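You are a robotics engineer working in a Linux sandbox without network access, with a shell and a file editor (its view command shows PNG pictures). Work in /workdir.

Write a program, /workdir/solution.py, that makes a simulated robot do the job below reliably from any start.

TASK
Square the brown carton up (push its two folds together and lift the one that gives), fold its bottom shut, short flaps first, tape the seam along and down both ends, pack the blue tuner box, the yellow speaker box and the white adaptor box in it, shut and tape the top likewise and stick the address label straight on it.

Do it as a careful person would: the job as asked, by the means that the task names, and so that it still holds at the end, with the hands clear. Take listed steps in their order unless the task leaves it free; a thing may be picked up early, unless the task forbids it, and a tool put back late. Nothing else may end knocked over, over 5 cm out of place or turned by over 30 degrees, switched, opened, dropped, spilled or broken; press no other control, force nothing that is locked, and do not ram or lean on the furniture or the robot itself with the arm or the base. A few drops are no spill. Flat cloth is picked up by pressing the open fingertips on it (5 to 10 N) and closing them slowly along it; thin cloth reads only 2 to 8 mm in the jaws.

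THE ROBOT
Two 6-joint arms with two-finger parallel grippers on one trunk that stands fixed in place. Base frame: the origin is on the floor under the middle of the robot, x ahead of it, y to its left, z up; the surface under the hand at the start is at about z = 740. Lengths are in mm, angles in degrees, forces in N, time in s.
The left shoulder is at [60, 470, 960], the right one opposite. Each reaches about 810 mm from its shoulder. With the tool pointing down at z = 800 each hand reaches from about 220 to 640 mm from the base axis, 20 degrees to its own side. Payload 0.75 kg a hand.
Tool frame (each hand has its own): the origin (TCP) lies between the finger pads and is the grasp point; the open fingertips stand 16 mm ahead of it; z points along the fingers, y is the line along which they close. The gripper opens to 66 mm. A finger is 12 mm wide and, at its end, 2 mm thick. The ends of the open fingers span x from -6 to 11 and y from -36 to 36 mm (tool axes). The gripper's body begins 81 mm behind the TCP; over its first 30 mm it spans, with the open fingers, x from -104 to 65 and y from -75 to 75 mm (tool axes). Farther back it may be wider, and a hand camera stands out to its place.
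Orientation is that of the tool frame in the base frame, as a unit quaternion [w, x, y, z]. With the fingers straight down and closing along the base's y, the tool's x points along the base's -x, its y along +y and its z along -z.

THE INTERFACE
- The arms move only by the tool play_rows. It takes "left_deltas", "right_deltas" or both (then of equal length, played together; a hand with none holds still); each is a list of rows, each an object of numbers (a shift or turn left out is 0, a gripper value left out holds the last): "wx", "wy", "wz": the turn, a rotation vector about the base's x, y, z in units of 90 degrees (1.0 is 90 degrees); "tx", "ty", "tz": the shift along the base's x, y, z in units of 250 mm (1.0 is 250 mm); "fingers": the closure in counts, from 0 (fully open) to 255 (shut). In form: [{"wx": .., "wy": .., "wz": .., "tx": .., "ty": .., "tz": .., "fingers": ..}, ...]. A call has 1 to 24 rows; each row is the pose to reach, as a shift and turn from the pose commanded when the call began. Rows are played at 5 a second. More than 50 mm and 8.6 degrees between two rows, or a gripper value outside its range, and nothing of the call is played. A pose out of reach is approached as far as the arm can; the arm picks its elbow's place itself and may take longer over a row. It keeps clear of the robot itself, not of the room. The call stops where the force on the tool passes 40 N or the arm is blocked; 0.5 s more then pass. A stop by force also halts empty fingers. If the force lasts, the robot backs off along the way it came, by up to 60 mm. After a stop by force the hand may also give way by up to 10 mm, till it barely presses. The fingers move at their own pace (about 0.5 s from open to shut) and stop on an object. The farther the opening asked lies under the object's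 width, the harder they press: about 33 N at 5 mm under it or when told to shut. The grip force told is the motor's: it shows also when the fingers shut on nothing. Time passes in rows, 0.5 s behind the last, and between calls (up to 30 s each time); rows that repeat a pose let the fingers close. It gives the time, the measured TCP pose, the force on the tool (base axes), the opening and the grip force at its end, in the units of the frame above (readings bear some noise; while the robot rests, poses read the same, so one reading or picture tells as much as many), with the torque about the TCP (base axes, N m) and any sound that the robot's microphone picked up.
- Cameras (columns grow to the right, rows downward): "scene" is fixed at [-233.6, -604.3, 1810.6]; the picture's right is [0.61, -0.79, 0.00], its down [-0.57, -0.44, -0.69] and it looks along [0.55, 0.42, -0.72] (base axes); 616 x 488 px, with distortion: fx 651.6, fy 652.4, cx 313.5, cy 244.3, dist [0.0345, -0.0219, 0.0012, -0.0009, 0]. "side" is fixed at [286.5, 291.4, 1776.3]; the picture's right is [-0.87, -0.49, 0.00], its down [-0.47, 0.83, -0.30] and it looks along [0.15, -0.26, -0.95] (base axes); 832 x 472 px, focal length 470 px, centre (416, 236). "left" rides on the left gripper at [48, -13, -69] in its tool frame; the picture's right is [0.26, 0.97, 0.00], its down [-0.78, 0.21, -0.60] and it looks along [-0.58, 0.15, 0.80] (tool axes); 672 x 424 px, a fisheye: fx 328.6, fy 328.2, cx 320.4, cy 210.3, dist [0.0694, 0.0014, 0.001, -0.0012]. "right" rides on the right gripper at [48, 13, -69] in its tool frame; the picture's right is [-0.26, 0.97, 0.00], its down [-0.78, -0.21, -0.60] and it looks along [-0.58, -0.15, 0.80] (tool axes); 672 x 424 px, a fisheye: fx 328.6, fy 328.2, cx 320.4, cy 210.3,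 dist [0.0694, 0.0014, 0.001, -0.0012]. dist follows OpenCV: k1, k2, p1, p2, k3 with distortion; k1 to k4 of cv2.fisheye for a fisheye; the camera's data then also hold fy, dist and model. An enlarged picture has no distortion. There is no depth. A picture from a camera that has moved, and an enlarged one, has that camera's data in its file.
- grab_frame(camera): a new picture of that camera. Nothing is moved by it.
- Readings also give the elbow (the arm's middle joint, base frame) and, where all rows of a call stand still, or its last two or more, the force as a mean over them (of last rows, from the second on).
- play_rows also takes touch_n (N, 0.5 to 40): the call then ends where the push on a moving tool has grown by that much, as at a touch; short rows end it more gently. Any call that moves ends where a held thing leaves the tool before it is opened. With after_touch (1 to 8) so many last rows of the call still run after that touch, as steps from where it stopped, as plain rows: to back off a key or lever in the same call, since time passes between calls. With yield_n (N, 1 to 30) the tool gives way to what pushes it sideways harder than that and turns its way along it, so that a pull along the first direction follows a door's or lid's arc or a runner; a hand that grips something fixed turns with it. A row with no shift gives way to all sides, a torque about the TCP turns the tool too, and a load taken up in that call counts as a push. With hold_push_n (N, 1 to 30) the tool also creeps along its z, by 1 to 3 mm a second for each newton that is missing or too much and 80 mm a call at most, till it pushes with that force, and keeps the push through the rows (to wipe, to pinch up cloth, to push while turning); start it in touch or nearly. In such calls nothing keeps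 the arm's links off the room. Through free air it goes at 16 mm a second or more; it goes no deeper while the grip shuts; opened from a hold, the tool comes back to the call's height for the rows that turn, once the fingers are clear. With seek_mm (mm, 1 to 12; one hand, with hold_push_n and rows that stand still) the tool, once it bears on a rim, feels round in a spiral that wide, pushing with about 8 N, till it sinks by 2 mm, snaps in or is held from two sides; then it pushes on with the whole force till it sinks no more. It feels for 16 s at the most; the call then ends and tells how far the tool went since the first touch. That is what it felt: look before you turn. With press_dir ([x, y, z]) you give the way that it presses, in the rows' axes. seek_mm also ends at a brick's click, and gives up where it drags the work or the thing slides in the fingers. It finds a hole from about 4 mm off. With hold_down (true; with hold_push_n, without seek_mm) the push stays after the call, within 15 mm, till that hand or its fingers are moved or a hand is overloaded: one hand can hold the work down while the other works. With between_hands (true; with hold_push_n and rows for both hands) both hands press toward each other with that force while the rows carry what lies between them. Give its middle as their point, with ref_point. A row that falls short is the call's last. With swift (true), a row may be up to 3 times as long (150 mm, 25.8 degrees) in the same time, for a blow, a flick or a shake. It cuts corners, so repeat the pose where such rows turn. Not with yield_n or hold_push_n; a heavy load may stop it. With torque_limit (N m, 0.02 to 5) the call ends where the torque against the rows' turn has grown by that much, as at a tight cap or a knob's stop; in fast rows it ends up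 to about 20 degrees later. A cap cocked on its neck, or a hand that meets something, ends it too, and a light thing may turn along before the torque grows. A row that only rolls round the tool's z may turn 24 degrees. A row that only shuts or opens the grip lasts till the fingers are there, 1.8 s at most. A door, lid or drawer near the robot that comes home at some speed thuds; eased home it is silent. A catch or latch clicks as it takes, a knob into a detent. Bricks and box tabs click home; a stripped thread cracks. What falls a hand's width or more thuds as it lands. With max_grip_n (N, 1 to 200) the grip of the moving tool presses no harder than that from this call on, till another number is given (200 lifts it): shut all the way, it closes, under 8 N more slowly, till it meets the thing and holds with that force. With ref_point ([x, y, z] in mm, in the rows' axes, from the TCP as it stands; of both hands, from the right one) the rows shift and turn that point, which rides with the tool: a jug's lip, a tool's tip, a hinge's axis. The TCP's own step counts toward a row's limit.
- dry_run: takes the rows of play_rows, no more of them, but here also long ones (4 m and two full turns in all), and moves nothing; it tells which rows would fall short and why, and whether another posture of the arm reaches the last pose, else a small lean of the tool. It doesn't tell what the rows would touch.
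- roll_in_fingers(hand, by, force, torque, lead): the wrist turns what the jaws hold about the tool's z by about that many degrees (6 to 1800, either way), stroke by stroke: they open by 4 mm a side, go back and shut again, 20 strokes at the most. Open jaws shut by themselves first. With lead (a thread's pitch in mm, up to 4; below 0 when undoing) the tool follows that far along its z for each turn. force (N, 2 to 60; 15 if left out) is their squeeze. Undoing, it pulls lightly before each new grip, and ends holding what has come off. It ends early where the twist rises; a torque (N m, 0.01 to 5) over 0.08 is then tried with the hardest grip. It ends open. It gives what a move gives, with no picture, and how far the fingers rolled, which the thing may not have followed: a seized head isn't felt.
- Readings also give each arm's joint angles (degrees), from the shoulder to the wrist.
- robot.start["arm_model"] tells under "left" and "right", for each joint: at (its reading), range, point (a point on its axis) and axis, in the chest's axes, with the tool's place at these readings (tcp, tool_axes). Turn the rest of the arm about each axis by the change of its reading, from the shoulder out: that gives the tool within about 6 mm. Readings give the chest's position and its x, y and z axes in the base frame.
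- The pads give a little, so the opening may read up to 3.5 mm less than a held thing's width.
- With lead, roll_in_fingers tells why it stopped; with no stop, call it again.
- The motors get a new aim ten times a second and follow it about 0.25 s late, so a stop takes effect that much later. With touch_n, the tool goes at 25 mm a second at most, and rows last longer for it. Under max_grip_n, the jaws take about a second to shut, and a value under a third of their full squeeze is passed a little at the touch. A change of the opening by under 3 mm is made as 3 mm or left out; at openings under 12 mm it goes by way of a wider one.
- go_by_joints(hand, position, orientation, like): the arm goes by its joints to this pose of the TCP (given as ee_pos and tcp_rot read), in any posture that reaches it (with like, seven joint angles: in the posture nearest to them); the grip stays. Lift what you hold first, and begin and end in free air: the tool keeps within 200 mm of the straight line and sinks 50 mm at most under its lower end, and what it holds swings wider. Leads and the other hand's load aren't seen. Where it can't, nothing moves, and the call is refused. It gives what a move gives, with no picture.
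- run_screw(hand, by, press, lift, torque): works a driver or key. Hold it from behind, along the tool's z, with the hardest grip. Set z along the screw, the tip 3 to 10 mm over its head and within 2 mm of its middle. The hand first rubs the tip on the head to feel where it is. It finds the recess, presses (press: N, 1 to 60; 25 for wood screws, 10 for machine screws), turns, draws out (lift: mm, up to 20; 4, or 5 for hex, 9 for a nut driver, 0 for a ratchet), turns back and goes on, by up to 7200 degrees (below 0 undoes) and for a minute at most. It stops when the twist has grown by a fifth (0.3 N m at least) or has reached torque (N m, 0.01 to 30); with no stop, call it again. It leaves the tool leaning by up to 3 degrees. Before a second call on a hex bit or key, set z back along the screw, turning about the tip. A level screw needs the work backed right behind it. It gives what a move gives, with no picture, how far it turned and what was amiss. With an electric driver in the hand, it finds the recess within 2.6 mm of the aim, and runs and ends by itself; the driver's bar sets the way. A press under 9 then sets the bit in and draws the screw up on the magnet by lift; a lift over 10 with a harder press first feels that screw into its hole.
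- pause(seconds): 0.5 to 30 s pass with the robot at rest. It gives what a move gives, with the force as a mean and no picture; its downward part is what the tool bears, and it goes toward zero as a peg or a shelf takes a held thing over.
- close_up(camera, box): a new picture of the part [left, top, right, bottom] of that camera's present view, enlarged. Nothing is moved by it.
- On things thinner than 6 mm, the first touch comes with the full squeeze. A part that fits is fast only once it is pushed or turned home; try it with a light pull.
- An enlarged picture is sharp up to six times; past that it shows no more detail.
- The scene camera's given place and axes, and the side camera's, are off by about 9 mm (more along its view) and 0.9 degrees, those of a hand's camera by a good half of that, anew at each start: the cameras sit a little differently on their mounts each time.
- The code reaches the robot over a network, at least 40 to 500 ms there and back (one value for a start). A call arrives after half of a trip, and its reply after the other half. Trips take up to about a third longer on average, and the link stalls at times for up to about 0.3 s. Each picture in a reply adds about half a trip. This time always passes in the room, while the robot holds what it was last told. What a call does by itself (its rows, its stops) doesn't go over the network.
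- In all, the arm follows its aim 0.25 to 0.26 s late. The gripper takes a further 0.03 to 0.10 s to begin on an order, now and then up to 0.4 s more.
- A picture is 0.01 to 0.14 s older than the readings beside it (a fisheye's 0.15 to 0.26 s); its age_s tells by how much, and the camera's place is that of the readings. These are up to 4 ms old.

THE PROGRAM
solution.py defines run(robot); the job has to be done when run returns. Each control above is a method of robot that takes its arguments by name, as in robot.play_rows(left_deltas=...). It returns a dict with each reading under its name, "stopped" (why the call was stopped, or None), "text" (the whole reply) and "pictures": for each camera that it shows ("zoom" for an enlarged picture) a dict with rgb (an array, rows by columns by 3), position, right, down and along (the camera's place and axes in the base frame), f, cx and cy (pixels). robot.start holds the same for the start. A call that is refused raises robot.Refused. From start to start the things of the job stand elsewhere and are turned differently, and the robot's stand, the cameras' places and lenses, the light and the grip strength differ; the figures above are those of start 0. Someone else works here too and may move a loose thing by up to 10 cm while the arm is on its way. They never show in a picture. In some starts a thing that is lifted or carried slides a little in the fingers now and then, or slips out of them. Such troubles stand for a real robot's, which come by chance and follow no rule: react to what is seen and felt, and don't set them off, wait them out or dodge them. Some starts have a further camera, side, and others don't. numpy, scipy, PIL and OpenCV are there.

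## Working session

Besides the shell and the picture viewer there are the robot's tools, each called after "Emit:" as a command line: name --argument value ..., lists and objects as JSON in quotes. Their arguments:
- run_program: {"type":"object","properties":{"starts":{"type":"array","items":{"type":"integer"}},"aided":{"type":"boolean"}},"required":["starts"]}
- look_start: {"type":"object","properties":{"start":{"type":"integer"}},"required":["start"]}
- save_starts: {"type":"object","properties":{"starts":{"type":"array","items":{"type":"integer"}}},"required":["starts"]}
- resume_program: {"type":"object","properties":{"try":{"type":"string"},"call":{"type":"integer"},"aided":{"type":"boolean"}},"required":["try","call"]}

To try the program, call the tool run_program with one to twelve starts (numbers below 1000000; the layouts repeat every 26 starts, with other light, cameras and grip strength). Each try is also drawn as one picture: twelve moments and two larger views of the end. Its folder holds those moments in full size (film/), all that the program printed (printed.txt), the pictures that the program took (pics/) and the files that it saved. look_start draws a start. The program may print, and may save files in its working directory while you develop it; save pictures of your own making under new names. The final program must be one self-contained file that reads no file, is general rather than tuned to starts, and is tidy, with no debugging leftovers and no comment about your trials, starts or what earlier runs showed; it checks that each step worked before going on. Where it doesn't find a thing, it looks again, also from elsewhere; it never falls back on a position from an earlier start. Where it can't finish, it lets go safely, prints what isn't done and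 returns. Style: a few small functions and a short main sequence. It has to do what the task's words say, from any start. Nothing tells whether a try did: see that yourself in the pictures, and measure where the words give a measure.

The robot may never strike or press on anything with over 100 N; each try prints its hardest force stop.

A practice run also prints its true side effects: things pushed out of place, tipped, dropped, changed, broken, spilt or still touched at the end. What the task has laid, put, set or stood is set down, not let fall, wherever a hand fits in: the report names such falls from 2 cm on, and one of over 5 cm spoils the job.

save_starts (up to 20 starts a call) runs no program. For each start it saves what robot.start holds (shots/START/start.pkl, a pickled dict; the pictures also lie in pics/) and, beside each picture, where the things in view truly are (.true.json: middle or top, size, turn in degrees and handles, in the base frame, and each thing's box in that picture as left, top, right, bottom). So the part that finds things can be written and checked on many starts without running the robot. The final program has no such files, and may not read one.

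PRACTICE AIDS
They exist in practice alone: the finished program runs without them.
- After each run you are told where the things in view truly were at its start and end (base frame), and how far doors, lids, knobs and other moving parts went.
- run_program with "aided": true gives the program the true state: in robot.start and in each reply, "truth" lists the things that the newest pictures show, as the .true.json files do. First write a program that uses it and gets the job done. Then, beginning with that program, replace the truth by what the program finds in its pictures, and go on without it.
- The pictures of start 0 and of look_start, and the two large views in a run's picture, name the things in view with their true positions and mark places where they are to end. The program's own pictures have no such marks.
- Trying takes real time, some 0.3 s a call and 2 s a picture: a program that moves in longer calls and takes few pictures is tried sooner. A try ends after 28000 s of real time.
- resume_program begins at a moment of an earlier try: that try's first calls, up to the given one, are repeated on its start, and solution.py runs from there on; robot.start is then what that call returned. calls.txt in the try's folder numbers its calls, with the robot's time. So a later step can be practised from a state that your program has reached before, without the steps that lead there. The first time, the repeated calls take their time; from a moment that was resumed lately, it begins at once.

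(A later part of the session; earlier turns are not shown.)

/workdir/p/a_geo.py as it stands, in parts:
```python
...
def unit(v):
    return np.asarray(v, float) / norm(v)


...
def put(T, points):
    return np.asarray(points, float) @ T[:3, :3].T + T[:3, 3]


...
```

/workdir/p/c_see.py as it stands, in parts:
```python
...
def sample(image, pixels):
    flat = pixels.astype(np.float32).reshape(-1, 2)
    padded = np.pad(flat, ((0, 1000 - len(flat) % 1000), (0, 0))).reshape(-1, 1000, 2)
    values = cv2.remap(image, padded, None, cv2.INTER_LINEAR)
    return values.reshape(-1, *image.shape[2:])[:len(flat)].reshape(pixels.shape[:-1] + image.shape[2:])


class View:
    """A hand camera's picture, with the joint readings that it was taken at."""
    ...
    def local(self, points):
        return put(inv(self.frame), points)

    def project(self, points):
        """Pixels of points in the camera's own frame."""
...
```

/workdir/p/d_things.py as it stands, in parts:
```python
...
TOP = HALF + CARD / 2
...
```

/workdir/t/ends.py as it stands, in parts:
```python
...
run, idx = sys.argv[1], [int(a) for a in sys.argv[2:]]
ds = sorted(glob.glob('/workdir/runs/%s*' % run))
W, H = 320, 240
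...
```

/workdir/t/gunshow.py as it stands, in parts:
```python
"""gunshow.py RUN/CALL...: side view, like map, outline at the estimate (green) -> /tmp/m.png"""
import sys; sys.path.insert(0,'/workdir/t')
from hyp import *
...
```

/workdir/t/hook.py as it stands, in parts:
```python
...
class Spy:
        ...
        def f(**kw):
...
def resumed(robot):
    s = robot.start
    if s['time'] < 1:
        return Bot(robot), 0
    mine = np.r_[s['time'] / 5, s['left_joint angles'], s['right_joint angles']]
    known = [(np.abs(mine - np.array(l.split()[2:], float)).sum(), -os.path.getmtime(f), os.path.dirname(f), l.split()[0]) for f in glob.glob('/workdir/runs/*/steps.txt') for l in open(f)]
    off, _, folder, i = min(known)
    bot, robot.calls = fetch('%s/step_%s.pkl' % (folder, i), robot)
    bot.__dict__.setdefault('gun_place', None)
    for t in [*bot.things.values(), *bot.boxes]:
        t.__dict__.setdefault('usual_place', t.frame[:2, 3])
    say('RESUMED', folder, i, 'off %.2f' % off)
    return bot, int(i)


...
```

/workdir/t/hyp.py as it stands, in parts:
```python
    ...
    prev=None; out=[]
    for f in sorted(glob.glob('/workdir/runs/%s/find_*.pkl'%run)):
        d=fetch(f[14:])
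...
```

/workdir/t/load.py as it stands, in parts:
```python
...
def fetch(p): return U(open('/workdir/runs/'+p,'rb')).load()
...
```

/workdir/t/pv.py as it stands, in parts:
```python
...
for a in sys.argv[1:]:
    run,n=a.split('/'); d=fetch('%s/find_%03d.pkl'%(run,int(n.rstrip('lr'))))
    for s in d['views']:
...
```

View /tmp/m.png

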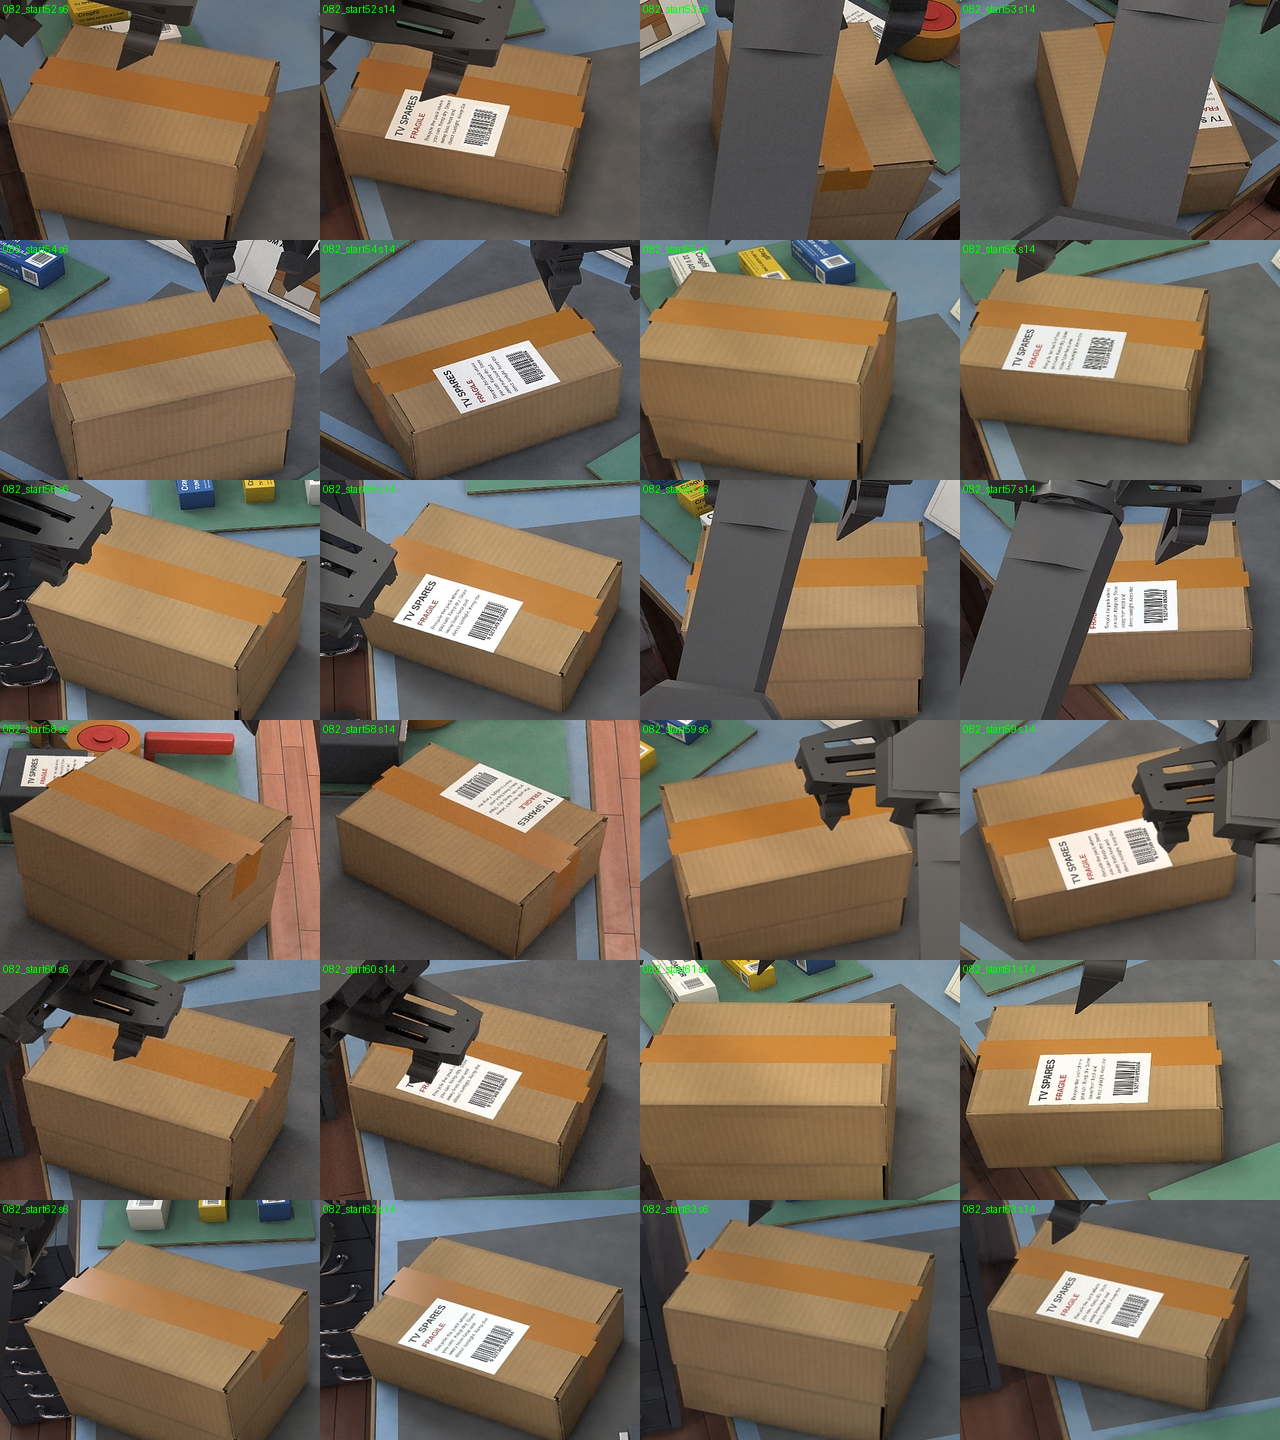

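```bash
cd /workdir && cat p/c_see.py; cat t/load.py; grep -n "^CARD\|^LENGTH\|^TOP\|^HALF\|^TAPE\|GLOSSY\|^FLAP\|^BROWN" p/*.py | head
```

```text
from b_arm import *


# ---------------------------------------------------------------- seeing

EDGES = np.array([(i, i | bit) for i in range(8) for bit in (1, 2, 4) if not i & bit])

# A colour is a range of tones (log red/green, log green/blue, log brightness) from lit to shaded, and a tolerance.
BROWN = (0.20, 0.31, 5.0), (0.33, 0.55, 4.0), (0.09, 0.14, 1.2)
BLUE = (-0.31, -0.34, 4.9), (-0.48, -0.47, 4.2), (0.13, 0.12, 0.9)
YELLOW = (0.16, 0.8, 5.1), (0.2, 1.1, 4.4), (0.1, 0.25, 1.0)
WHITE = (0.01, 0.03, 5.6), (0.02, 0.06, 4.9), (0.09, 0.09, 0.35)
PAPER = (0.01, 0.01, 5.7), (0.01, 0.01, 5.3), (0.09, 0.07, 0.35)
RED = (0.5, 0.0, 4.9), (1.05, 0.12, 4.2), (0.25, 0.14, 1.0)
TAPE = (0.38, 0.68, 4.9), (0.43, 0.82, 4.2), (0.1, 0.18, 1.0)
GLOSSY_TAPE = (0.3, 0.22, 4.6), (0.46, 0.8, 4.1), (0.11, 0.16, 1.0)
GREEN = (-0.30, 0.12, 4.8), (-0.38, 0.15, 4.2), (0.12, 0.1, 1.0)


def sample(image, pixels):
    flat = pixels.astype(np.float32).reshape(-1, 2)
    padded = np.pad(flat, ((0, 1000 - len(flat) % 1000), (0, 0))).reshape(-1, 1000, 2)
    values = cv2.remap(image, padded, None, cv2.INTER_LINEAR)
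    return values.reshape(-1, *image.shape[2:])[:len(flat)].reshape(pixels.shape[:-1] + image.shape[2:])


class View:
    """A hand camera's picture, with the joint readings that it was taken at."""

    def __init__(self, picture, arm, other):
        self.arm, self.lens = arm, {key: picture[key] for key in ('f', 'fy', 'cx', 'cy', 'dist')}
        self.reading = arm.ik(camera_pose(picture) @ inv(arm.given_mount), arm.reading)
        if self.reading is None:
            self.reading = arm.reading
        self.rgb = cv2.GaussianBlur(picture['rgb'].astype(np.float32), (0, 0), 0.7)
        self.others = other.balls(other.reading + other.offset)
        self.settle()

    def settle(self):
        """Works out where the camera truly was, and masks what the robot hides."""
        self.frame = self.arm.fk(self.reading + self.arm.offset) @ self.arm.mount
        self.clear = np.pad(np.ones(np.subtract(self.rgb.shape[:2], 4), np.float32), 2) * self.arm.past_fingers
        for centre, radius in zip(self.local(self.others[:, :3]), self.others[:, 3]):
            if centre[2] > 0:
                cv2.circle(self.clear, self.project(centre).astype(int).tolist(), int(1.3 * radius * self.lens['f'] / norm(centre)), 0, -1)

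    def local(self, points):
        return put(inv(self.frame), points)

    def project(self, points):
        """Pixels of points in the camera's own frame."""
        k, lens = self.lens['dist'], self.lens
        radius = np.hypot(points[..., 0], points[..., 1]) + 1e-9
        angle = np.arctan2(radius, points[..., 2])
        square = np.minimum(angle, 1.5) ** 2
        scale = angle * (1 + square * (k[0] + square * (k[1] + square * (k[2] + square * k[3])))) / radius
        return points[..., :2] * scale[..., None] * [lens['f'], lens['fy']] + [lens['cx'], lens['cy']]

    def shows(self, points):
        """For each point, whether it lies in the picture and the robot doesn't hide it."""
        return sample(self.clear, self.project(self.local(points))) > 0.99

    def tones(self):
        log = np.log(self.rgb + 8)
        return np.stack([log[..., 0] - log[..., 1], log[..., 1] - log[..., 2], log.mean(2)], 2) - self.arm.cast

    def like(self, *colours):
        """For each pixel, from 0 to 1, how well it matches one of these colours."""
        tones, best = self.tones(), 0
        for lit, shaded, tolerance in colours:
            off, span = (tones - lit) / tolerance, np.subtract(shaded, lit) / tolerance
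            off -= np.clip(off @ span / (span @ span), 0, 1)[..., None] * span
            best = np.maximum(best, np.exp(-(off ** 2).sum(2)))
        return best.astype(np.float32)


def on_edges(solid, spots):
    corners = solid.reshape(-1, 3)
    first, second, share = spots
    return corners[first] + (corners[second] - corners[first]) * share[:, None]


def outline(view, solid, spacing):
    """Spots on the outline of a solid in the camera's frame, with their pixels and outward normals."""
    corners = solid.reshape(-1, 3)
    ends = (EDGES + 8 * np.arange(len(solid))[:, None, None]).reshape(-1, 2)
    counts = np.round(norm(corners[ends[:, 0]] - corners[ends[:, 1]], axis=1) / spacing).astype(int)
    spots = (*np.repeat(ends, counts, 0).T, np.concatenate([(np.arange(n) + 0.5) / max(n, 1) for n in counts]))
    points = on_edges(solid, spots)
    aside = np.cross(points, corners[spots[1]] - corners[spots[0]])
    aside *= norm(points, axis=1, keepdims=True) / (norm(aside, axis=1, keepdims=True) + 1e-9) / view.lens['f']
    hit = np.array([np.isfinite(first_hit(points + pixels * aside, solid)) for pixels in (-2, -0.3, 0.3, 2)])
    keep = (hit[0] == hit[1]) & (hit[2] == hit[3]) & (hit[1] != hit[2])
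    points, aside = points[keep], (aside * np.where(hit[1], 1, -1)[:, None])[keep]
    pixels = view.project(points)
    normals = view.project(points + aside) - pixels
    return tuple(part[keep] for part in spots), pixels, normals / norm(normals, axis=1, keepdims=True)


def find_edges(view, like, solid, reach, spacing):
    """Where the picture has an edge of the right colour within `reach` pixels of the outline."""
    spots, pixels, normals = outline(view, solid, spacing)
    steps = np.arange(-reach - 3, reach + 3.01, 0.5)
    lines = pixels[:, None] + normals[:, None] * steps[:, None]
    alike, clear, rgb = sample(like, lines), sample(view.clear, lines), sample(view.rgb, lines)
    strength = (norm(rgb[:, 8:-4] - rgb[:, 4:-8], axis=2) * np.clip(alike[:, :-12] - alike[:, 12:], 0, 1)
                * clear[:, :-12] * clear[:, 12:])
    best = strength.argmax(1)
    good = np.nonzero((strength.max(1) > 5) & (best > 0) & (best < strength.shape[1] - 1))[0]
    before, peak, after = (strength[good, best[good] + i] for i in (-1, 0, 1))
    offsets = steps[6 + best[good]] + 0.25 * (before - after) / (before - 2 * peak + after - 1e-9)
    visible = (sample(view.clear, pixels) > 0.99).sum()
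    return tuple(part[good] for part in spots), pixels[good] + normals[good] * offsets[:, None], normals[good], visible


def misses(view, solid, edges):
    spots, pixels, normals, _ = edges
    return ((view.project(on_edges(solid, spots)) - pixels) * normals).sum(1)


def adjust(views, model, edges, x, sigma, scale):
    """Least squares on the edges found, with little weight on those that miss by more than `scale` pixels."""
    def cost(x):
        off = np.concatenate([misses(*each) for each in zip(views, model(x), edges)]) / scale
        return np.r_[0.5 * np.sign(off) * np.sqrt(np.log1p(off ** 2)), x / sigma]
    return least_squares(cost, x, x_scale=sigma, max_nfev=12).x


def fit(views, likes, model, sigma, reaches, x=None, spacing=8.0):
    """Varies x by about sigma till the solids of model(x), one for each view, lie on the edges seen.
    Gives x and the share of the visible outline that was found."""
    sigma = np.array(sigma, float)
    x = np.zeros(len(sigma)) if x is None else x
    for reach in reaches:
        edges = [find_edges(*each, reach, spacing) for each in zip(views, likes, model(x))]
        x = adjust(views, model, edges, x, sigma, max(0.7, reach / 5))
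    found = sum((np.abs(misses(*each)) < 2).sum() for each in zip(views, model(x), edges))
    return x, found / max(sum(each[3] for each in edges), 25)


def contrast(view, like, solid, shifts, cell):
    """For each shift of the solid, how much of its outline parts this colour from another, and how much is in view."""
    spots, _, normals = outline(view, solid, max(cell, 1.5) * 1.5)
    points = on_edges(solid, spots)
    pixels = view.project(points + shifts[:, None])
    across = normals * (1 + 0.7 * cell * view.lens['f'] / norm(points, axis=1, keepdims=True))
    clear = sample(view.clear, pixels - across) * sample(view.clear, pixels + across)
    return np.array([((sample(like, pixels - across) - sample(like, pixels + across)) * clear).sum(1), clear.sum(1), clear.sum(1) * 0 + len(points)])


def covered(view, like, solid):
    """The share of a colour that a solid in the camera's frame accounts for."""
    inside = np.zeros_like(like)
    for corners in view.project(solid).astype(np.int32):
        cv2.fillConvexPoly(inside, cv2.convexHull(corners), 1)
    return (like * inside).sum() / (like.sum() + 1)


def standing_out(views, likes, solids, shifts, cell):
    parted, clear, whole = sum(contrast(*each, cell) for each in zip(views, likes, solids, shifts))
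    return parted / (clear + 0.2 * whole + 1)


def search(views, likes, solid, frame, span, turns, cell):
    """The level shift and turn of a frame at which the solid stands out best."""
    steps = np.arange(-int(span / cell), int(span / cell) + 1) * cell
    shifts = np.array([(x, y, 0) for x in steps for y in steps])
    best = -np.inf, frame
    for turn in turns:
        turned = about(frame[:3, 3], rz(turn)) @ frame
        score = standing_out(views, likes, [view.local(put(turned, solid)) for view in views], [shifts @ view.frame[:3, :3] for view in views], cell)
        if score.max() > best[0]:
            best = score.max(), pose(shifts[score.argmax()]) @ turned
    return best[1]
"""Offline access to a pickled bot: from load import *; bot = state('057_start10', 2)"""
import sys, glob, os, pickle, importlib
os.environ['OMP_NUM_THREADS']='1'
sys.path.insert(0,'/workdir/p')
MODS=[importlib.import_module(os.path.basename(f)[:-3]) for f in sorted(glob.glob('/workdir/p/[a-z]_*.py'))]
globals().update({k:v for k,v in vars(MODS[-1]).items() if not k.startswith('__')})
np.set_printoptions(precision=1,suppress=True,linewidth=200)
class U(pickle.Unpickler):
    def persistent_load(s,n): return None if n=='robot' else globals()[n]
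    def find_class(s,m,n):
        return globals()[n] if n in ('Bot','Arm','Thing','View') else super().find_class(m,n)
def fetch(p): return U(open('/workdir/runs/'+p,'rb')).load()
def state(run,i): return fetch('%s/step_%d.pkl'%(run,i))[0]
def trace(arm,poses,bend=1):
    q=np.array([0,0,90,0,90*bend,0.]); 
    for T in poses:
        for s in (np.linspace(0,1,9)[1:] if T is not poses[0] else [1]):
            n=arm.ik(blend(arm.fk(q),T,s) if s<1 else T,q); q=q if n is None else n
        print('  far%.0f'%norm(put(T,-HAND*Z)-arm.shoulder) if n is None else '  '+str(q.round().astype(int)), put(T,TIP*Z))
p/c_see.py:9:BROWN = (0.20, 0.31, 5.0), (0.33, 0.55, 4.0), (0.09, 0.14, 1.2)
p/c_see.py:15:TAPE = (0.38, 0.68, 4.9), (0.43, 0.82, 4.2), (0.1, 0.18, 1.0)
p/c_see.py:16:GLOSSY_TAPE = (0.3, 0.22, 4.6), (0.46, 0.8, 4.1), (0.11, 0.16, 1.0)
p/d_things.py:7:LENGTH, WIDTH, HALF, FLAP, CARD = 240.0, 170.0, 50.7, 86.5, 4.0
p/d_things.py:10:TOP = HALF + CARD / 2
p/h_tape.py:84:    like = view.like(TAPE, GLOSSY_TAPE) * np.clip(norm(view.rgb - backdrop.rgb, axis=2) / 25, 0, 1)
```

```bash
cd /workdir && cat p/d_things.py
```

```text
from c_see import *


# ---------------------------------------------------------------- the things of the job

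TABLE, BOARD = 740.0, 748.0
LENGTH, WIDTH, HALF, FLAP, CARD = 240.0, 170.0, 50.7, 86.5, 4.0
FRONT, LEFT, BACK, RIGHT = range(4)
LONG, SHORT = [1 + FRONT, 1 + BACK], [1 + LEFT, 1 + RIGHT]
TOP = HALF + CARD / 2
LYING = ry(-90)


def panel(side, wall=90.0, angle=0.0):
    """The frame of an upper flap: on the middle of its crease, x out along the flap, z off its inner face.
    The carton's frame lies in its middle, with y along the seam and z up; `wall` is the angle at its left fold."""
    slant = np.array([sin(wall), -cos(wall), 0])
    way, middle = [(Y, -slant * WIDTH), (slant, Y * LENGTH), (-Y, slant * WIDTH), (-slant, -Y * LENGTH)][side]
    inward = np.cross(way, Z)
    crease = middle / 2 - inward * CARD / 2 + Z * (HALF - CARD * (side % 2))
    return pose(crease, np.column_stack([Z, -way, inward])) @ ry(-angle)


def carton_shape(angles):
    """Walls and flaps, from the wall angle, the four upper flaps' angles and the lower flaps' common one."""
    wall, lower, blocks = angles[0], angles[5], []
    for side, upper in enumerate(angles[1:5]):
        width, half = (LENGTH, WIDTH)[side % 2], HALF - CARD * (side % 2)
        flap = block([FLAP / 2, 0, 0], [FLAP, width - 6, CARD])
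        blocks += [put(panel(side, wall), block([-half, 0, 0], [2 * half, width, CARD])),
                   put(panel(side, wall, upper), flap), put(panel(side, wall, lower), flap) * [1, 1, -1]]
    return np.array(blocks)


def disc(centre, radius, height, parts=12):
    side = 2 * radius * np.tan(np.pi / 2 / parts)
    return [put(pose(centre) @ rz(180 * i / parts), block(NONE, [1.99 * radius, side, height])) for i in range(parts)]


class Thing:
    """Something of known shape and colour, and where it is thought to be."""

    def __init__(self, name, colours, shape, frame, angles=(), balls=((0, 0, 0, 10),)):
        self.name, self.colours, self.shape, self.frame = name, colours, shape, frame
        self.angles, self.balls, self.usual_place = np.array(angles, float), np.array(balls, float), frame[:2, 3]

    def blocks(self, angles=None):
        return self.shape(self.angles if angles is None else angles) if callable(self.shape) else np.array(self.shape)

    def solid(self):
        return put(self.frame, self.blocks())

    def place(self):
        return self.frame[:3, 3]


def locate(thing, views, span, turns, cell, give=()):
    """Looks for a thing within `span` and these turns of where it is thought to be, its angles within `give`.
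    Gives its frame, its angles and the share of its outline that was found."""
    likes = [view.like(*thing.colours) for view in views]
    start = search(views, likes, thing.blocks(), thing.frame, span, turns, cell)
    start = search(views, likes, thing.blocks(), start, 15, range(-6, 7, 3), 5)
    foot = thing.solid()[..., 2].min()

    def state(x):
        frame, blocks = moved(start, np.r_[x[:2], 0, 0, 0, x[2]]), thing.blocks(thing.angles + x[3:])
        return up(frame, foot - put(frame, blocks)[..., 2].min()), blocks

    def model(x):
        solid = put(*state(x))
        return [view.local(solid) for view in views]
    sigma = np.r_[10, 10, 5, np.maximum(give, 1e-3)]
    x, found = fit(views, likes, model, sigma, (20, 14, 9, 5, 3) if len(give) else (9, 5, 3), spacing=8 if len(give) else 4)
    return state(x)[0], thing.angles + x[3:], found


def likeliest(thing, former, views, give):
    """Searches ever wider. A place far off, or the thing's former state, has to fit the pictures clearly better."""
    best = 0, None, None
    for area in (24, (-6, 0, 6), 8), (132, range(-40, 41, 8), 12), (224, range(-90, 90, 10), 14):
        for guess, doubt in ((thing, 0), (former, 0.04)) if former else ((thing, 0),):
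            frame, angles, found = locate(guess, views, *area, give)
            found -= doubt + apart(frame, guess.frame)[0] / 2000
            best = (found, frame, angles) if found > best[0] else best
        if best[0] > 0.68:
            break
    return best


# ---------------------------------------------------------------- calibration

SURVEY = np.array([[19, -32, 123, 27, 80, -6], [94, -26, 145, -70, 57, -26], [74, -7, 128, -27, 32, 87],
                   [45, 7, 95, 16, 66, 8], [1, 42, 77, 73, 98, 67], [-1, 3, 143, 85, 66, -20]], float)
FINGER = np.array([[x, y, z] for xs, ys, z in (((-13.3, 14.6), (36.9, 49.2), -15), ((-2.4, 8), (34, 35.9), 16.9))
                   for x in xs for y in ys])


def find_mount(arm, views):
    """Where the camera truly sits, from the fingers: they are what stays dark in all its pictures."""
    view = copy.copy(views[0])
    view.rgb = np.max([each.rgb for each in views], 0)
    light = view.rgb.max(2)
    bright, dark = np.percentile(light[:100], 15), np.percentile(light[150:], 15)
    like = np.clip(3 * ((bright + dark) / 2 - light) / (bright - dark) + 0.5, 0, 1).astype(np.float32)
    view.clear = np.ones_like(like)
    fingers = put(inv(arm.mount), [FINGER, FINGER * [1, -1, 1]])
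    shifts = np.array(list(itertools.product(np.arange(-16.0, 17, 2), repeat=3)))
    rough = shifts[contrast(view, like, fingers, shifts, 1.2)[0].argmax()]
    x, _ = fit([view], [like], lambda x: [put(twist(x), fingers)], [4, 4, 7, 0.35, 0.35, 0.35], (10, 6, 3, 3), np.r_[rough, NONE], 1.5)
    arm.mount = arm.mount @ inv(twist(x))
    arm.past_fingers = cv2.erode((like < 0.5).astype(np.float32), np.ones((7, 7)))


def find_cast(arm, views, carton):
    """How this camera tints the carton's brown."""
    spots = put(carton.frame, [(7, y, z) for y in range(-150, 151, 10) for z in range(-100, 101, 10)])
    tones = [sample(view.tones(), pixels)[sample(view.clear, pixels) > 0.99]
             for view in views for pixels in [view.project(view.local(spots))]]
    arm.cast = arm.cast + np.median(np.concatenate(tones), 0) - BROWN[0]


def own_edges(view, like, carton):
    """The flat carton's edges in one view, however far off its camera's place still is."""
    frame = search([view], [like], carton.blocks(), carton.frame, 70, range(-8, 9, 4), 10)
    solid = view.local(put(frame, carton.blocks()))
    x, _ = fit([view], [like], lambda x: [put(twist(x), solid)], [30, 30, 30, 4, 4, 4], (18, 12, 7, 4))
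    return find_edges(view, like, put(twist(x), solid), 3, 8)


def reconcile(arms, pairs, carton, edges=None):
    """Finds the joints' offsets, the cameras' mounts and the things' places that make these pairs of view and thing agree.
    The flat carton may lie a little on a board. Gives the share of the outlines that is then found."""
    things = list(dict.fromkeys(thing for _, thing in pairs))
    views, shapes = [view for view, _ in pairs], {thing: thing.blocks() for thing in things}

    def state(x):
        return ({arm: (arm.offset + part[:6], about(TIP * Z, twist(part[6:])) @ arm.mount) for arm, part in zip(arms, x[:24].reshape(2, -1))},
                {thing: moved(thing.frame, part) for thing, part in zip(things, x[24:].reshape(-1, 6))})

    def model(x):
        hands, frames = state(x)
        cameras = {view: inv(view.arm.fk(view.reading + hands[view.arm][0]) @ hands[view.arm][1]) for view in set(views)}
        return [put(cameras[view] @ frames[thing], shapes[thing]) for view, thing in pairs]
    sigma = np.concatenate([[1.5, 1.5, 1.5, 3, 3, 3, 0.7, 0.7, 0.7, 0.4, 0.4, 0.4]] * 2 + [
        [30, 30, 1.5, 0.3, 0.3, 5] if thing is carton and not edges else [30, 30, 0.1, 0.01, 0.01, 5] for thing in things])
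    x = np.zeros(len(sigma))
    for scale in (40, 8) if edges else ():
        x = adjust(views, model, edges, x, sigma, scale)
    x, found = fit(views, [view.like(*thing.colours) for view, thing in pairs], model, sigma, (6, 3) if edges else (8, 5, 3), x)
    hands, frames = state(x)
    for arm, (offset, arm.mount) in hands.items():
        arm.q, arm.offset = arm.q + offset - arm.offset, offset
    for thing in things:
        thing.frame = frames[thing]
    for view in set(views):
        view.settle()
    return found


def calibrate(arms, views, carton):
    """Finds the flat carton and, by it, how the arms and cameras truly stand."""
    for arm in arms:
        find_mount(arm, [view for view in views if view.arm is arm])
    for view in views:
        view.settle()
    carton.frame = search(views, [view.like(BROWN) for view in views], carton.blocks(), carton.frame, 225, range(-32, 33, 8), 25)
    for arm in arms:
        find_cast(arm, [view for view in views if view.arm is arm], carton)
    return reconcile(arms, [(view, carton) for view in views], carton, [own_edges(view, view.like(BROWN), carton) for view in views])
```

```bash
cd /workdir && cat > t/tabs.py <<'E'
"""tabs.py RUN -> /tmp/m.png: end walls, rectified (2 px/mm, ticks each 10 mm): bottom first/last end, top first/last end"""
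import sys; sys.path.insert(0,'/workdir/t')
from load import *
def rect(v, frame, way):
    view = View.__new__(View); view.lens, view.frame = v['lens'], v['frame']
    u, w = np.meshgrid(np.arange(-60, 60, .5), np.arange(-8, 76, .5))
    P = put(frame, np.stack([u, u * 0 + way * 124.5, TOP - w], -1))
    facing = unit(view.frame[:3, 3] - put(frame, [0, way * 124, 20])) @ frame[:3, 1] * way
    px = view.project(view.local(P))
    ok = sample(v['clear'].astype(np.float32), px).mean()
    return facing * ok, sample(v['rgb'], px)
rows = []
for d in sorted(glob.glob('/workdir/runs/%s*' % sys.argv[1])):
    run = os.path.basename(d); steps = {int(l.split()[0]): int(l.split()[1]) for l in open(d + '/steps.txt')}
    finds = {int(f[-7:-4]): f for f in glob.glob(d + '/find_*.pkl')}
    row = []
    for a, b in ((7, 8), (13, 15)):
        if b not in steps: row += [np.zeros((168, 240, 3), np.uint8)] * 2; continue
        ks = [k for k in finds if steps[a] < k <= steps[b]]
        fs = [fetch(run + '/find_%03d.pkl' % k) for k in sorted(ks)]
        fs = [f for f in fs if f['after'].name == 'carton'][-2:]
        for way in (-1, 1):
            s, im = max((rect(v, f['after'].frame, way) for f in fs for v in f['views']), key=lambda e: e[0])
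            im = np.clip(im * (150 / max(im.mean(), 1)) ** .8, 0, 255).astype(np.uint8)
            for mm in range(0, 71, 10): im[16 + 2 * mm, :12 if mm % 50 else 24] = 255
            cv2.putText(im, '%s %s%d %.2f' % (run[4:], 'BT'[a > 7], way, s), (30, 160), 0, .4, (0, 255, 0)); row.append(im)
    rows.append(np.hstack(row))
cv2.imwrite('/tmp/m.png', cv2.resize(np.vstack(rows)[..., ::-1], None, fx=.75, fy=.75, interpolation=cv2.INTER_AREA))
E
python3 t/tabs.py 082
```

```text
(no output)
```

View /tmp/m.png

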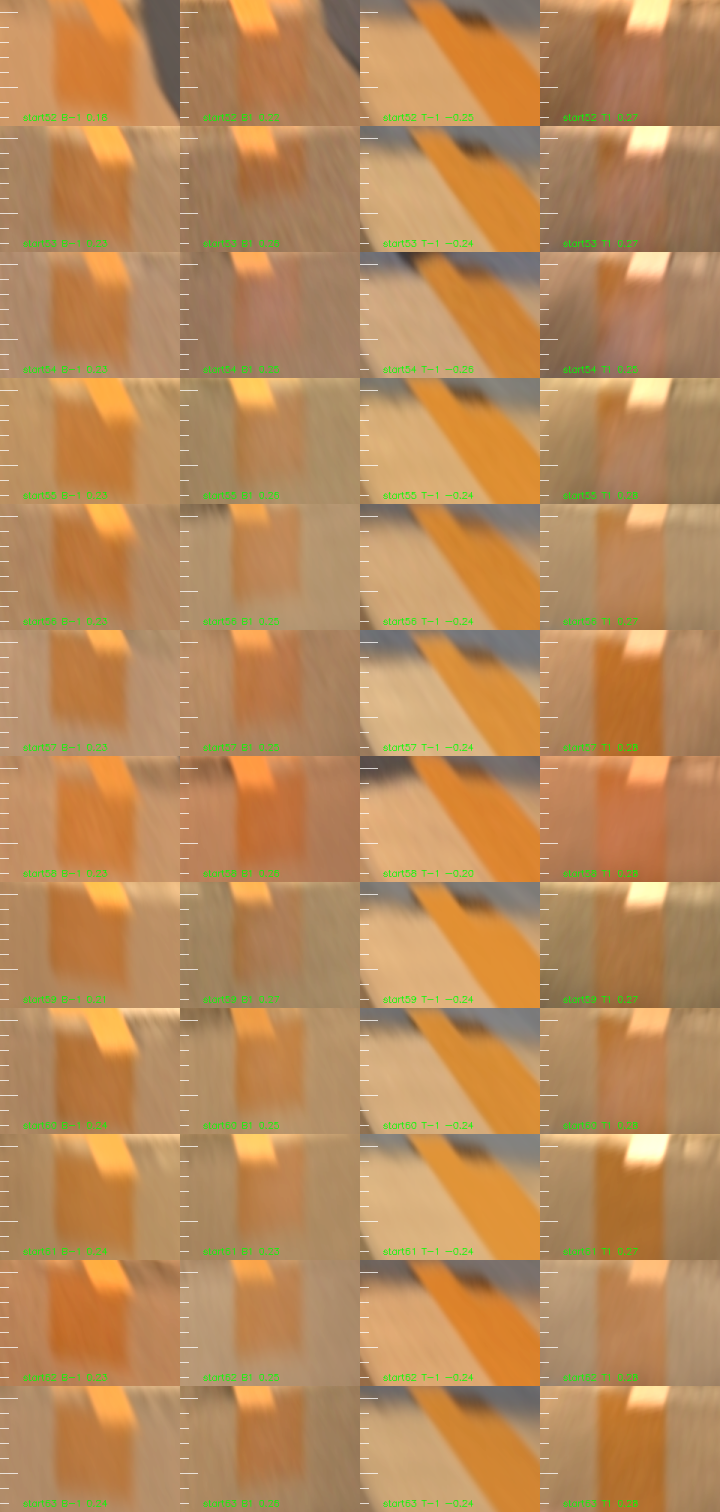

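```bash
cd /workdir && sed -n '/^== 6/,/^== 7/p' runs/082_start53/log.txt | grep -E "GUN|roller in|FELT|tape_end|tape_last|tape_top|tape_first|unwring" | cut -c1-190; echo; sed -n '/^== 6/,/^== 7/p' runs/082_start55/log.txt | grep -E "GUN|roller in|FELT|tape_end|tape_last|unwring" | tail -18| cut -c1-190
```

```text
GUN #184 run_tape/level_gun tcp in gun [-47.7 -21.2 -10. ] droop 0.0 twist -0.0 roller [186.7  30.7 -12.4] (est [185.2  35.   -7.2])
    roller in carton [ -37.3 -143.7   54.7] True 0.73 est droop 0.1 tcp [-46.2 -17.   -5.2]
GUN #188 run_tape/level_gun tcp in gun [-48.3 -20.4 -10.1] droop -0.7 twist 0.1 roller [187.1  31.9 -14.7] (est [184.9  35.   -8.2])
    roller in carton [ -18.4 -143.3   53.4] True 0.64 est droop 0.3 tcp [-45.8 -17.   -6.6]
GUN #192 run_tape/level_gun tcp in gun [-47.7 -21.3 -10.5] droop -0.5 twist -0.1 roller [186.6  30.5 -14.6] (est [189.6  35.  -11.5])
    roller in carton [   4.4 -144.9   57.3] True 0.74 est droop -1.3 tcp [-50.8 -17.   -4.5]
GUN #196 run_tape/level_gun tcp in gun [-46.4 -20.8 -10.5] droop -0.3 twist -0.4 roller [185.6  30.  -14. ] (est [189.5  35.   -9.3])
    roller in carton [  23.3 -144.6   60. ] True 0.62 est droop -2.0 tcp [-50.7 -17.   -0.4]
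GUN #200 run_tape/level_gun tcp in gun [-45.3 -21.6  -9.5] droop -0.6 twist -0.4 roller [184.4  29.  -13.8] (est [188.2  35.   -8.4])
    roller in carton [  40.1 -144.7   69. ] True 0.45 est droop -0.8 tcp [-49.3 -17.   -3.3]
GUN #204 run_tape/level_gun tcp in gun [-45.4 -21.4  -9.6] droop -1.7 twist -0.4 roller [184.2  29.2 -17.5] (est [187.7  35.  -12.7])
    roller in carton [  54.9 -145.    75.5] True 0.37 est droop -1.6 tcp [-49.  -17.   -4.9]
GUN #208 run_tape/level_gun tcp in gun [-44.4 -20.4  -9.5] droop -4.6 twist -0.4 roller [182.   30.4 -26.8] (est [186.7  35.  -18.2])
    roller in carton [  60.6 -145.    79.5] True 0.56 est droop -2.3 tcp [-48.3 -17.   -8.2]
  #210 t546 tape_first_end/travel r tip[587 -130 1155] e[1 0 -3][0 0 0] gap21.8/32 q[22 17 89 -63 -37 59]  
GUN #213 run_tape/tape_first_end tcp in gun [-47.6 -22.  -11. ] droop -4.8 twist 0.2 roller [184.7  30.5 -29. ] (est [188.3  35.  -22.6])
    roller in carton [ -10.8 -179.2   38.7] True 0.66 est droop -4.4 tcp [-50.5 -17.   -5.8]
  #214 t552 tape_first_end/roll r tip[577 -126 1074] e[0 0 -2][0 0 0] gap21.8/32 q[23 22 99 -45 -46 41]  
  #215 t553 tape_end/roll r tip[567 -124 1075] e[-1 1 0][0 0 0] gap21.8/32 q[24 21 101 -44 -46 40]  
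  #216 t555 tape_end/roll r tip[564 -121 1076] e[2 0 0][-1 -1 0] gap21.8/32 q[25 21 102 -43 -46 41] P[-3 2 0] rip 
  #217 t557 tape_end/roll r tip[563 -121 1077] e[1 -1 1][-1 -2 -1] gap24.1/33 q[25 20 102 -42 -46 51] P[-4 3 0]  
  #218 t560 tape_end/roll r tip[563 -119 1108] e[1 2 -3][-2 -2 0] gap25.5/33 q[25 17 99 -47 -41 60] P[-5 3 0] rip 
  #219 t562 unwring/roll r tip[561 -112 1114] e[0 3 1][0 0 0] gap21.8/33 q[26 17 98 -47 -41 44]  
  #220 t565 tape_first_end/roll r tip[557 -111 1167] e[0 1 0][0 0 0] gap21.8/33 q[26 13 94 -56 -35 53]  
GUN #223 run_tape/tape_first_end tcp in gun [-52.2 -21.8 -10.9] droop -3.0 twist -1.7 roller [191.   24.5 -23.4] (est [195.2  35.  -20. ])
    roller in carton [  -0.4 -149.8   43.7] True 0.54 est droop -3.4 tcp [-57.  -17.   -5.8]
  #224 t570 tape_top/roll r tip[533 -93 1163] e[2 1 0][0 0 0] gap21.8/32 q[30 11 97 -50 -32 47]  
  #225 t572 tape_top/roll r tip[533 -94 1137] e[2 0 -2][0 0 0] gap21.8/32 q[30 13 100 -45 -35 41] P[0 0 -9] rip 
FELT [-2.9 -0.   0.2]
  #226 t575 tape_top/roll r tip[499 -70 1136] e[-1 2 -2][0 0 0] gap21.8/32 q[35 10 104 -38 -33 34] P[-1 1 -9] rip 
  #227 t578 tape_top/roll r tip[449 -33 1137] e[-2 3 -1][0 0 0] gap21.8/33 q[45 7 107 -21 -30 19] P[-1 1 -9] rip 
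  #228 t580 run_tape/tape_top l tip[311 33 974] e[1 0 -1][0 0 0] gap66.0/0 q[70 8 105 -40 37 60]  
  #229 t584 tape_top/travel l tip[352 58 1022] e[-1 1 -1][0 0 0] gap0.0/25 q[49 7 92 18 51 -29]  
  #230 t588 tape_top/travel l tip[421 33 969] e[1 -1 -1][0 0 0] gap0.0/24 q[34 28 82 60 61 -95]  
  #231 t590 run_tape/tape_top l tip[420 32 934] e[0 -1 4][-1 0 0] gap0.0/24 q[34 31 85 64 58 -101] P[0 0 -14]  
  #232 t594 tape_top/roll r tip[368 23 1136] e[-1 1 -2][0 0 0] gap21.8/32 q[60 7 109 11 -29 -10] P[-1 1 -9] rip,rip,rip 
FELT [-0.7  0.   0. ]
  #233 t596 tape_top/roll r tip[337 46 1138] e[-1 2 -2][0 0 0] gap21.8/32 q[66 8 107 22 -30 -23] P[-1 1 -9] rip 
  #234 t600 tape_last_end/roll r tip[289 80 1141] e[1 0 1][0 0 0] gap21.8/32 q[74 10 103 37 -32 -48]  
  #235 t604 tape_last_end/roll r tip[232 122 1113] e[1 1 -1][0 1 0] gap21.8/32 q[83 16 98 47 -37 -76]  
  #236 t607 tape_last_end/roll r tip[196 147 1070] e[0 1 -1][0 1 0] gap21.8/33 q[88 23 96 48 -43 -89]  
  #237 t608 tape_end/roll r tip[188 148 1067] e[0 2 2][1 1 0] gap21.8/33 q[89 24 96 48 -44 -91]  
  #238 t610 tape_end/roll r tip[195 143 1068] e[1 1 3][1 2 0] gap22.1/33 q[88 23 97 48 -43 -92] P[3 -2 0] rip 
  #239 t612 tape_end/roll r tip[195 142 1069] e[1 0 3][2 3 0] gap24.8/33 q[88 23 98 47 -43 -102] P[4 -3 0]  
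  #240 t615 tape_end/roll r tip[200 141 1036] e[5 -1 0][1 2 0] gap24.8/33 q[87 26 99 44 -47 -103] P[5 -3 0] rip 
  #241 t618 tape_last_end/roll r tip[251 109 1074] e[7 -2 2][-1 -1 0] gap25.2/33 q[80 19 104 38 -42 -76] P[5 -3 0] snap 
  #242 t620 tape_last_end/roll r tip[224 126 1067] e[0 0 -1][0 1 0] gap25.2/33 q[84 21 101 42 -43 -72]  
  #243 t624 tape_last_end/roll r tip[255 105 1177] e[0 2 0][0 0 0] gap24.8/33 q[79 10 95 54 -29 -78]  
  #244 t629 tape_last_end/roll r tip[381 15 1252] e[1 0 1][0 0 0] gap23.1/33 q[58 1 93 22 -8 -27]  

  #204 t447 tape_end/roll r tip[562 -120 1076] e[-1 1 0][-1 -1 0] gap24.8/33 q[25 21 102 -41 -49 50] P[-4 3 0]  
  #205 t449 tape_end/roll r tip[563 -120 1107] e[-1 2 -4][-2 -1 0] gap26.0/33 q[25 18 100 -45 -44 59] P[-5 3 0] rip 
  #206 t451 unwring/roll r tip[562 -114 1113] e[-1 2 0][0 0 0] gap21.8/32 q[25 18 99 -45 -44 42]  
GUN #210 run_tape/tape_first_end tcp in gun [-55.4  -4.5   1.4] droop -5.7 twist -1.0 roller [194.1  44.3 -20.4] (est [196.6  35.  -21.9])
    roller in carton [   4.5 -130.5   38.5] True 0.38 est droop -5.1 tcp [-58.7 -17.   -1.7]
FELT [-1.5 -0.   0.1]
FELT [ 1.2 -0.  -0.1]
  #221 t482 tape_last_end/roll r tip[289 78 1144] e[1 0 -1][0 1 0] gap21.8/32 q[74 10 104 34 -33 -44]  
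  #222 t486 tape_last_end/roll r tip[229 120 1116] e[0 0 -2][0 1 0] gap21.8/32 q[82 16 100 42 -38 -71]  
  #223 t489 tape_last_end/roll r tip[193 145 1073] e[0 0 -1][0 1 0] gap21.8/32 q[87 23 98 44 -43 -85]  
  #224 t490 tape_end/roll r tip[185 146 1070] e[0 0 1][0 1 0] gap21.8/33 q[88 23 98 45 -44 -88]  
  #225 t491 tape_end/roll r tip[193 141 1068] e[2 0 0][1 1 0] gap22.0/34 q[87 23 99 43 -44 -89] P[3 -2 0] rip 
  #226 t493 tape_end/roll r tip[194 140 1069] e[2 -1 1][1 2 0] gap25.0/33 q[87 22 99 43 -43 -99] P[4 -3 0]  
  #227 t495 tape_end/roll r tip[195 141 1040] e[3 0 1][1 2 0] gap26.8/33 q[87 26 100 41 -47 -99] P[5 -3 0] rip 
  #228 t498 tape_last_end/roll r tip[250 109 1076] e[8 -1 -1][-1 -1 -1] gap26.8/33 q[80 19 104 35 -43 -74] P[5 -3 0] snap 
  #229 t499 tape_last_end/roll r tip[221 126 1071] e[0 1 -1][0 0 0] gap24.5/33 q[83 21 102 38 -44 -69]  
  #230 t503 tape_last_end/roll r tip[260 100 1185] e[0 2 -1][0 0 0] gap23.2/33 q[78 9 96 48 -28 -71]  
  #231 t508 tape_last_end/roll r tip[382 16 1254] e[1 3 -2][0 0 0] gap21.8/32 q[57 2 93 10 -9 -15]  
```

```bash
cd /workdir && cat > t/tabs2.py <<'E'
"""tabs2.py RUN... -> /tmp/m.png: end walls rectified, compact: bottom first/last end, top last end"""
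import sys; sys.path.insert(0,'/workdir/t')
from load import *
def rect(v, frame, way):
    view = View.__new__(View); view.lens, view.frame = v['lens'], v['frame']
    u, w = np.meshgrid(np.arange(-40, 40, 1.), np.arange(-8, 92, 1.))
    P = put(frame, np.stack([u, u * 0 + way * 124, TOP - w], -1))
    facing = unit(view.frame[:3, 3] - put(frame, [0, way * 124, 20])) @ frame[:3, 1] * way
    px = view.project(view.local(P))
    return facing * sample(v['clear'].astype(np.float32), px).mean(), sample(v['rgb'], px)
cells = []
for d in sorted(d for a in sys.argv[1:] for d in glob.glob('/workdir/runs/%s*' % a)):
    run = os.path.basename(d); steps = {int(l.split()[0]): int(l.split()[1]) for l in open(d + '/steps.txt')}
    finds = {int(f[-7:-4]): f for f in glob.glob(d + '/find_*.pkl')}
    row = []
    for a, b, ways in ((7, 8, (-1, 1)), (13, 15, (1,))):
        fs = [fetch(run + '/find_%03d.pkl' % k) for k in sorted(finds) if a in steps and b in steps and steps[a] < k <= steps[b]]
        fs = [f for f in fs if f['after'].name == 'carton'][-2:]
        for way in ways:
            if not fs: row.append(np.zeros((100, 80, 3), np.uint8)); continue
            s, im = max((rect(v, f['after'].frame, way) for f in fs for v in f['views']), key=lambda e: e[0])
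            im = im.astype(float); m = np.median(np.r_[im[20:, :8], im[20:, -8:]], (0, 1))
            im = np.clip(128 + 330 * np.log((im + 5) / (m + 5)), 0, 255).astype(np.uint8)
            for mm in range(0, 81, 20): im[8 + mm, :8] = 255
            row.append(im)
    im = np.hstack(row + [np.zeros((100, 8, 3), np.uint8)]); cv2.putText(im, run, (60, 96), 0, .4, (0, 255, 0)); cells.append(im)
cells += [cells[0] * 0] * (-len(cells) % 5)
cv2.imwrite('/tmp/m.png', np.vstack([np.hstack(cells[i:i + 5]) for i in range(0, len(cells), 5)])[..., ::-1])
E
python3 t/tabs2.py 072 073 078 079 082
```

```text
(no output)
```

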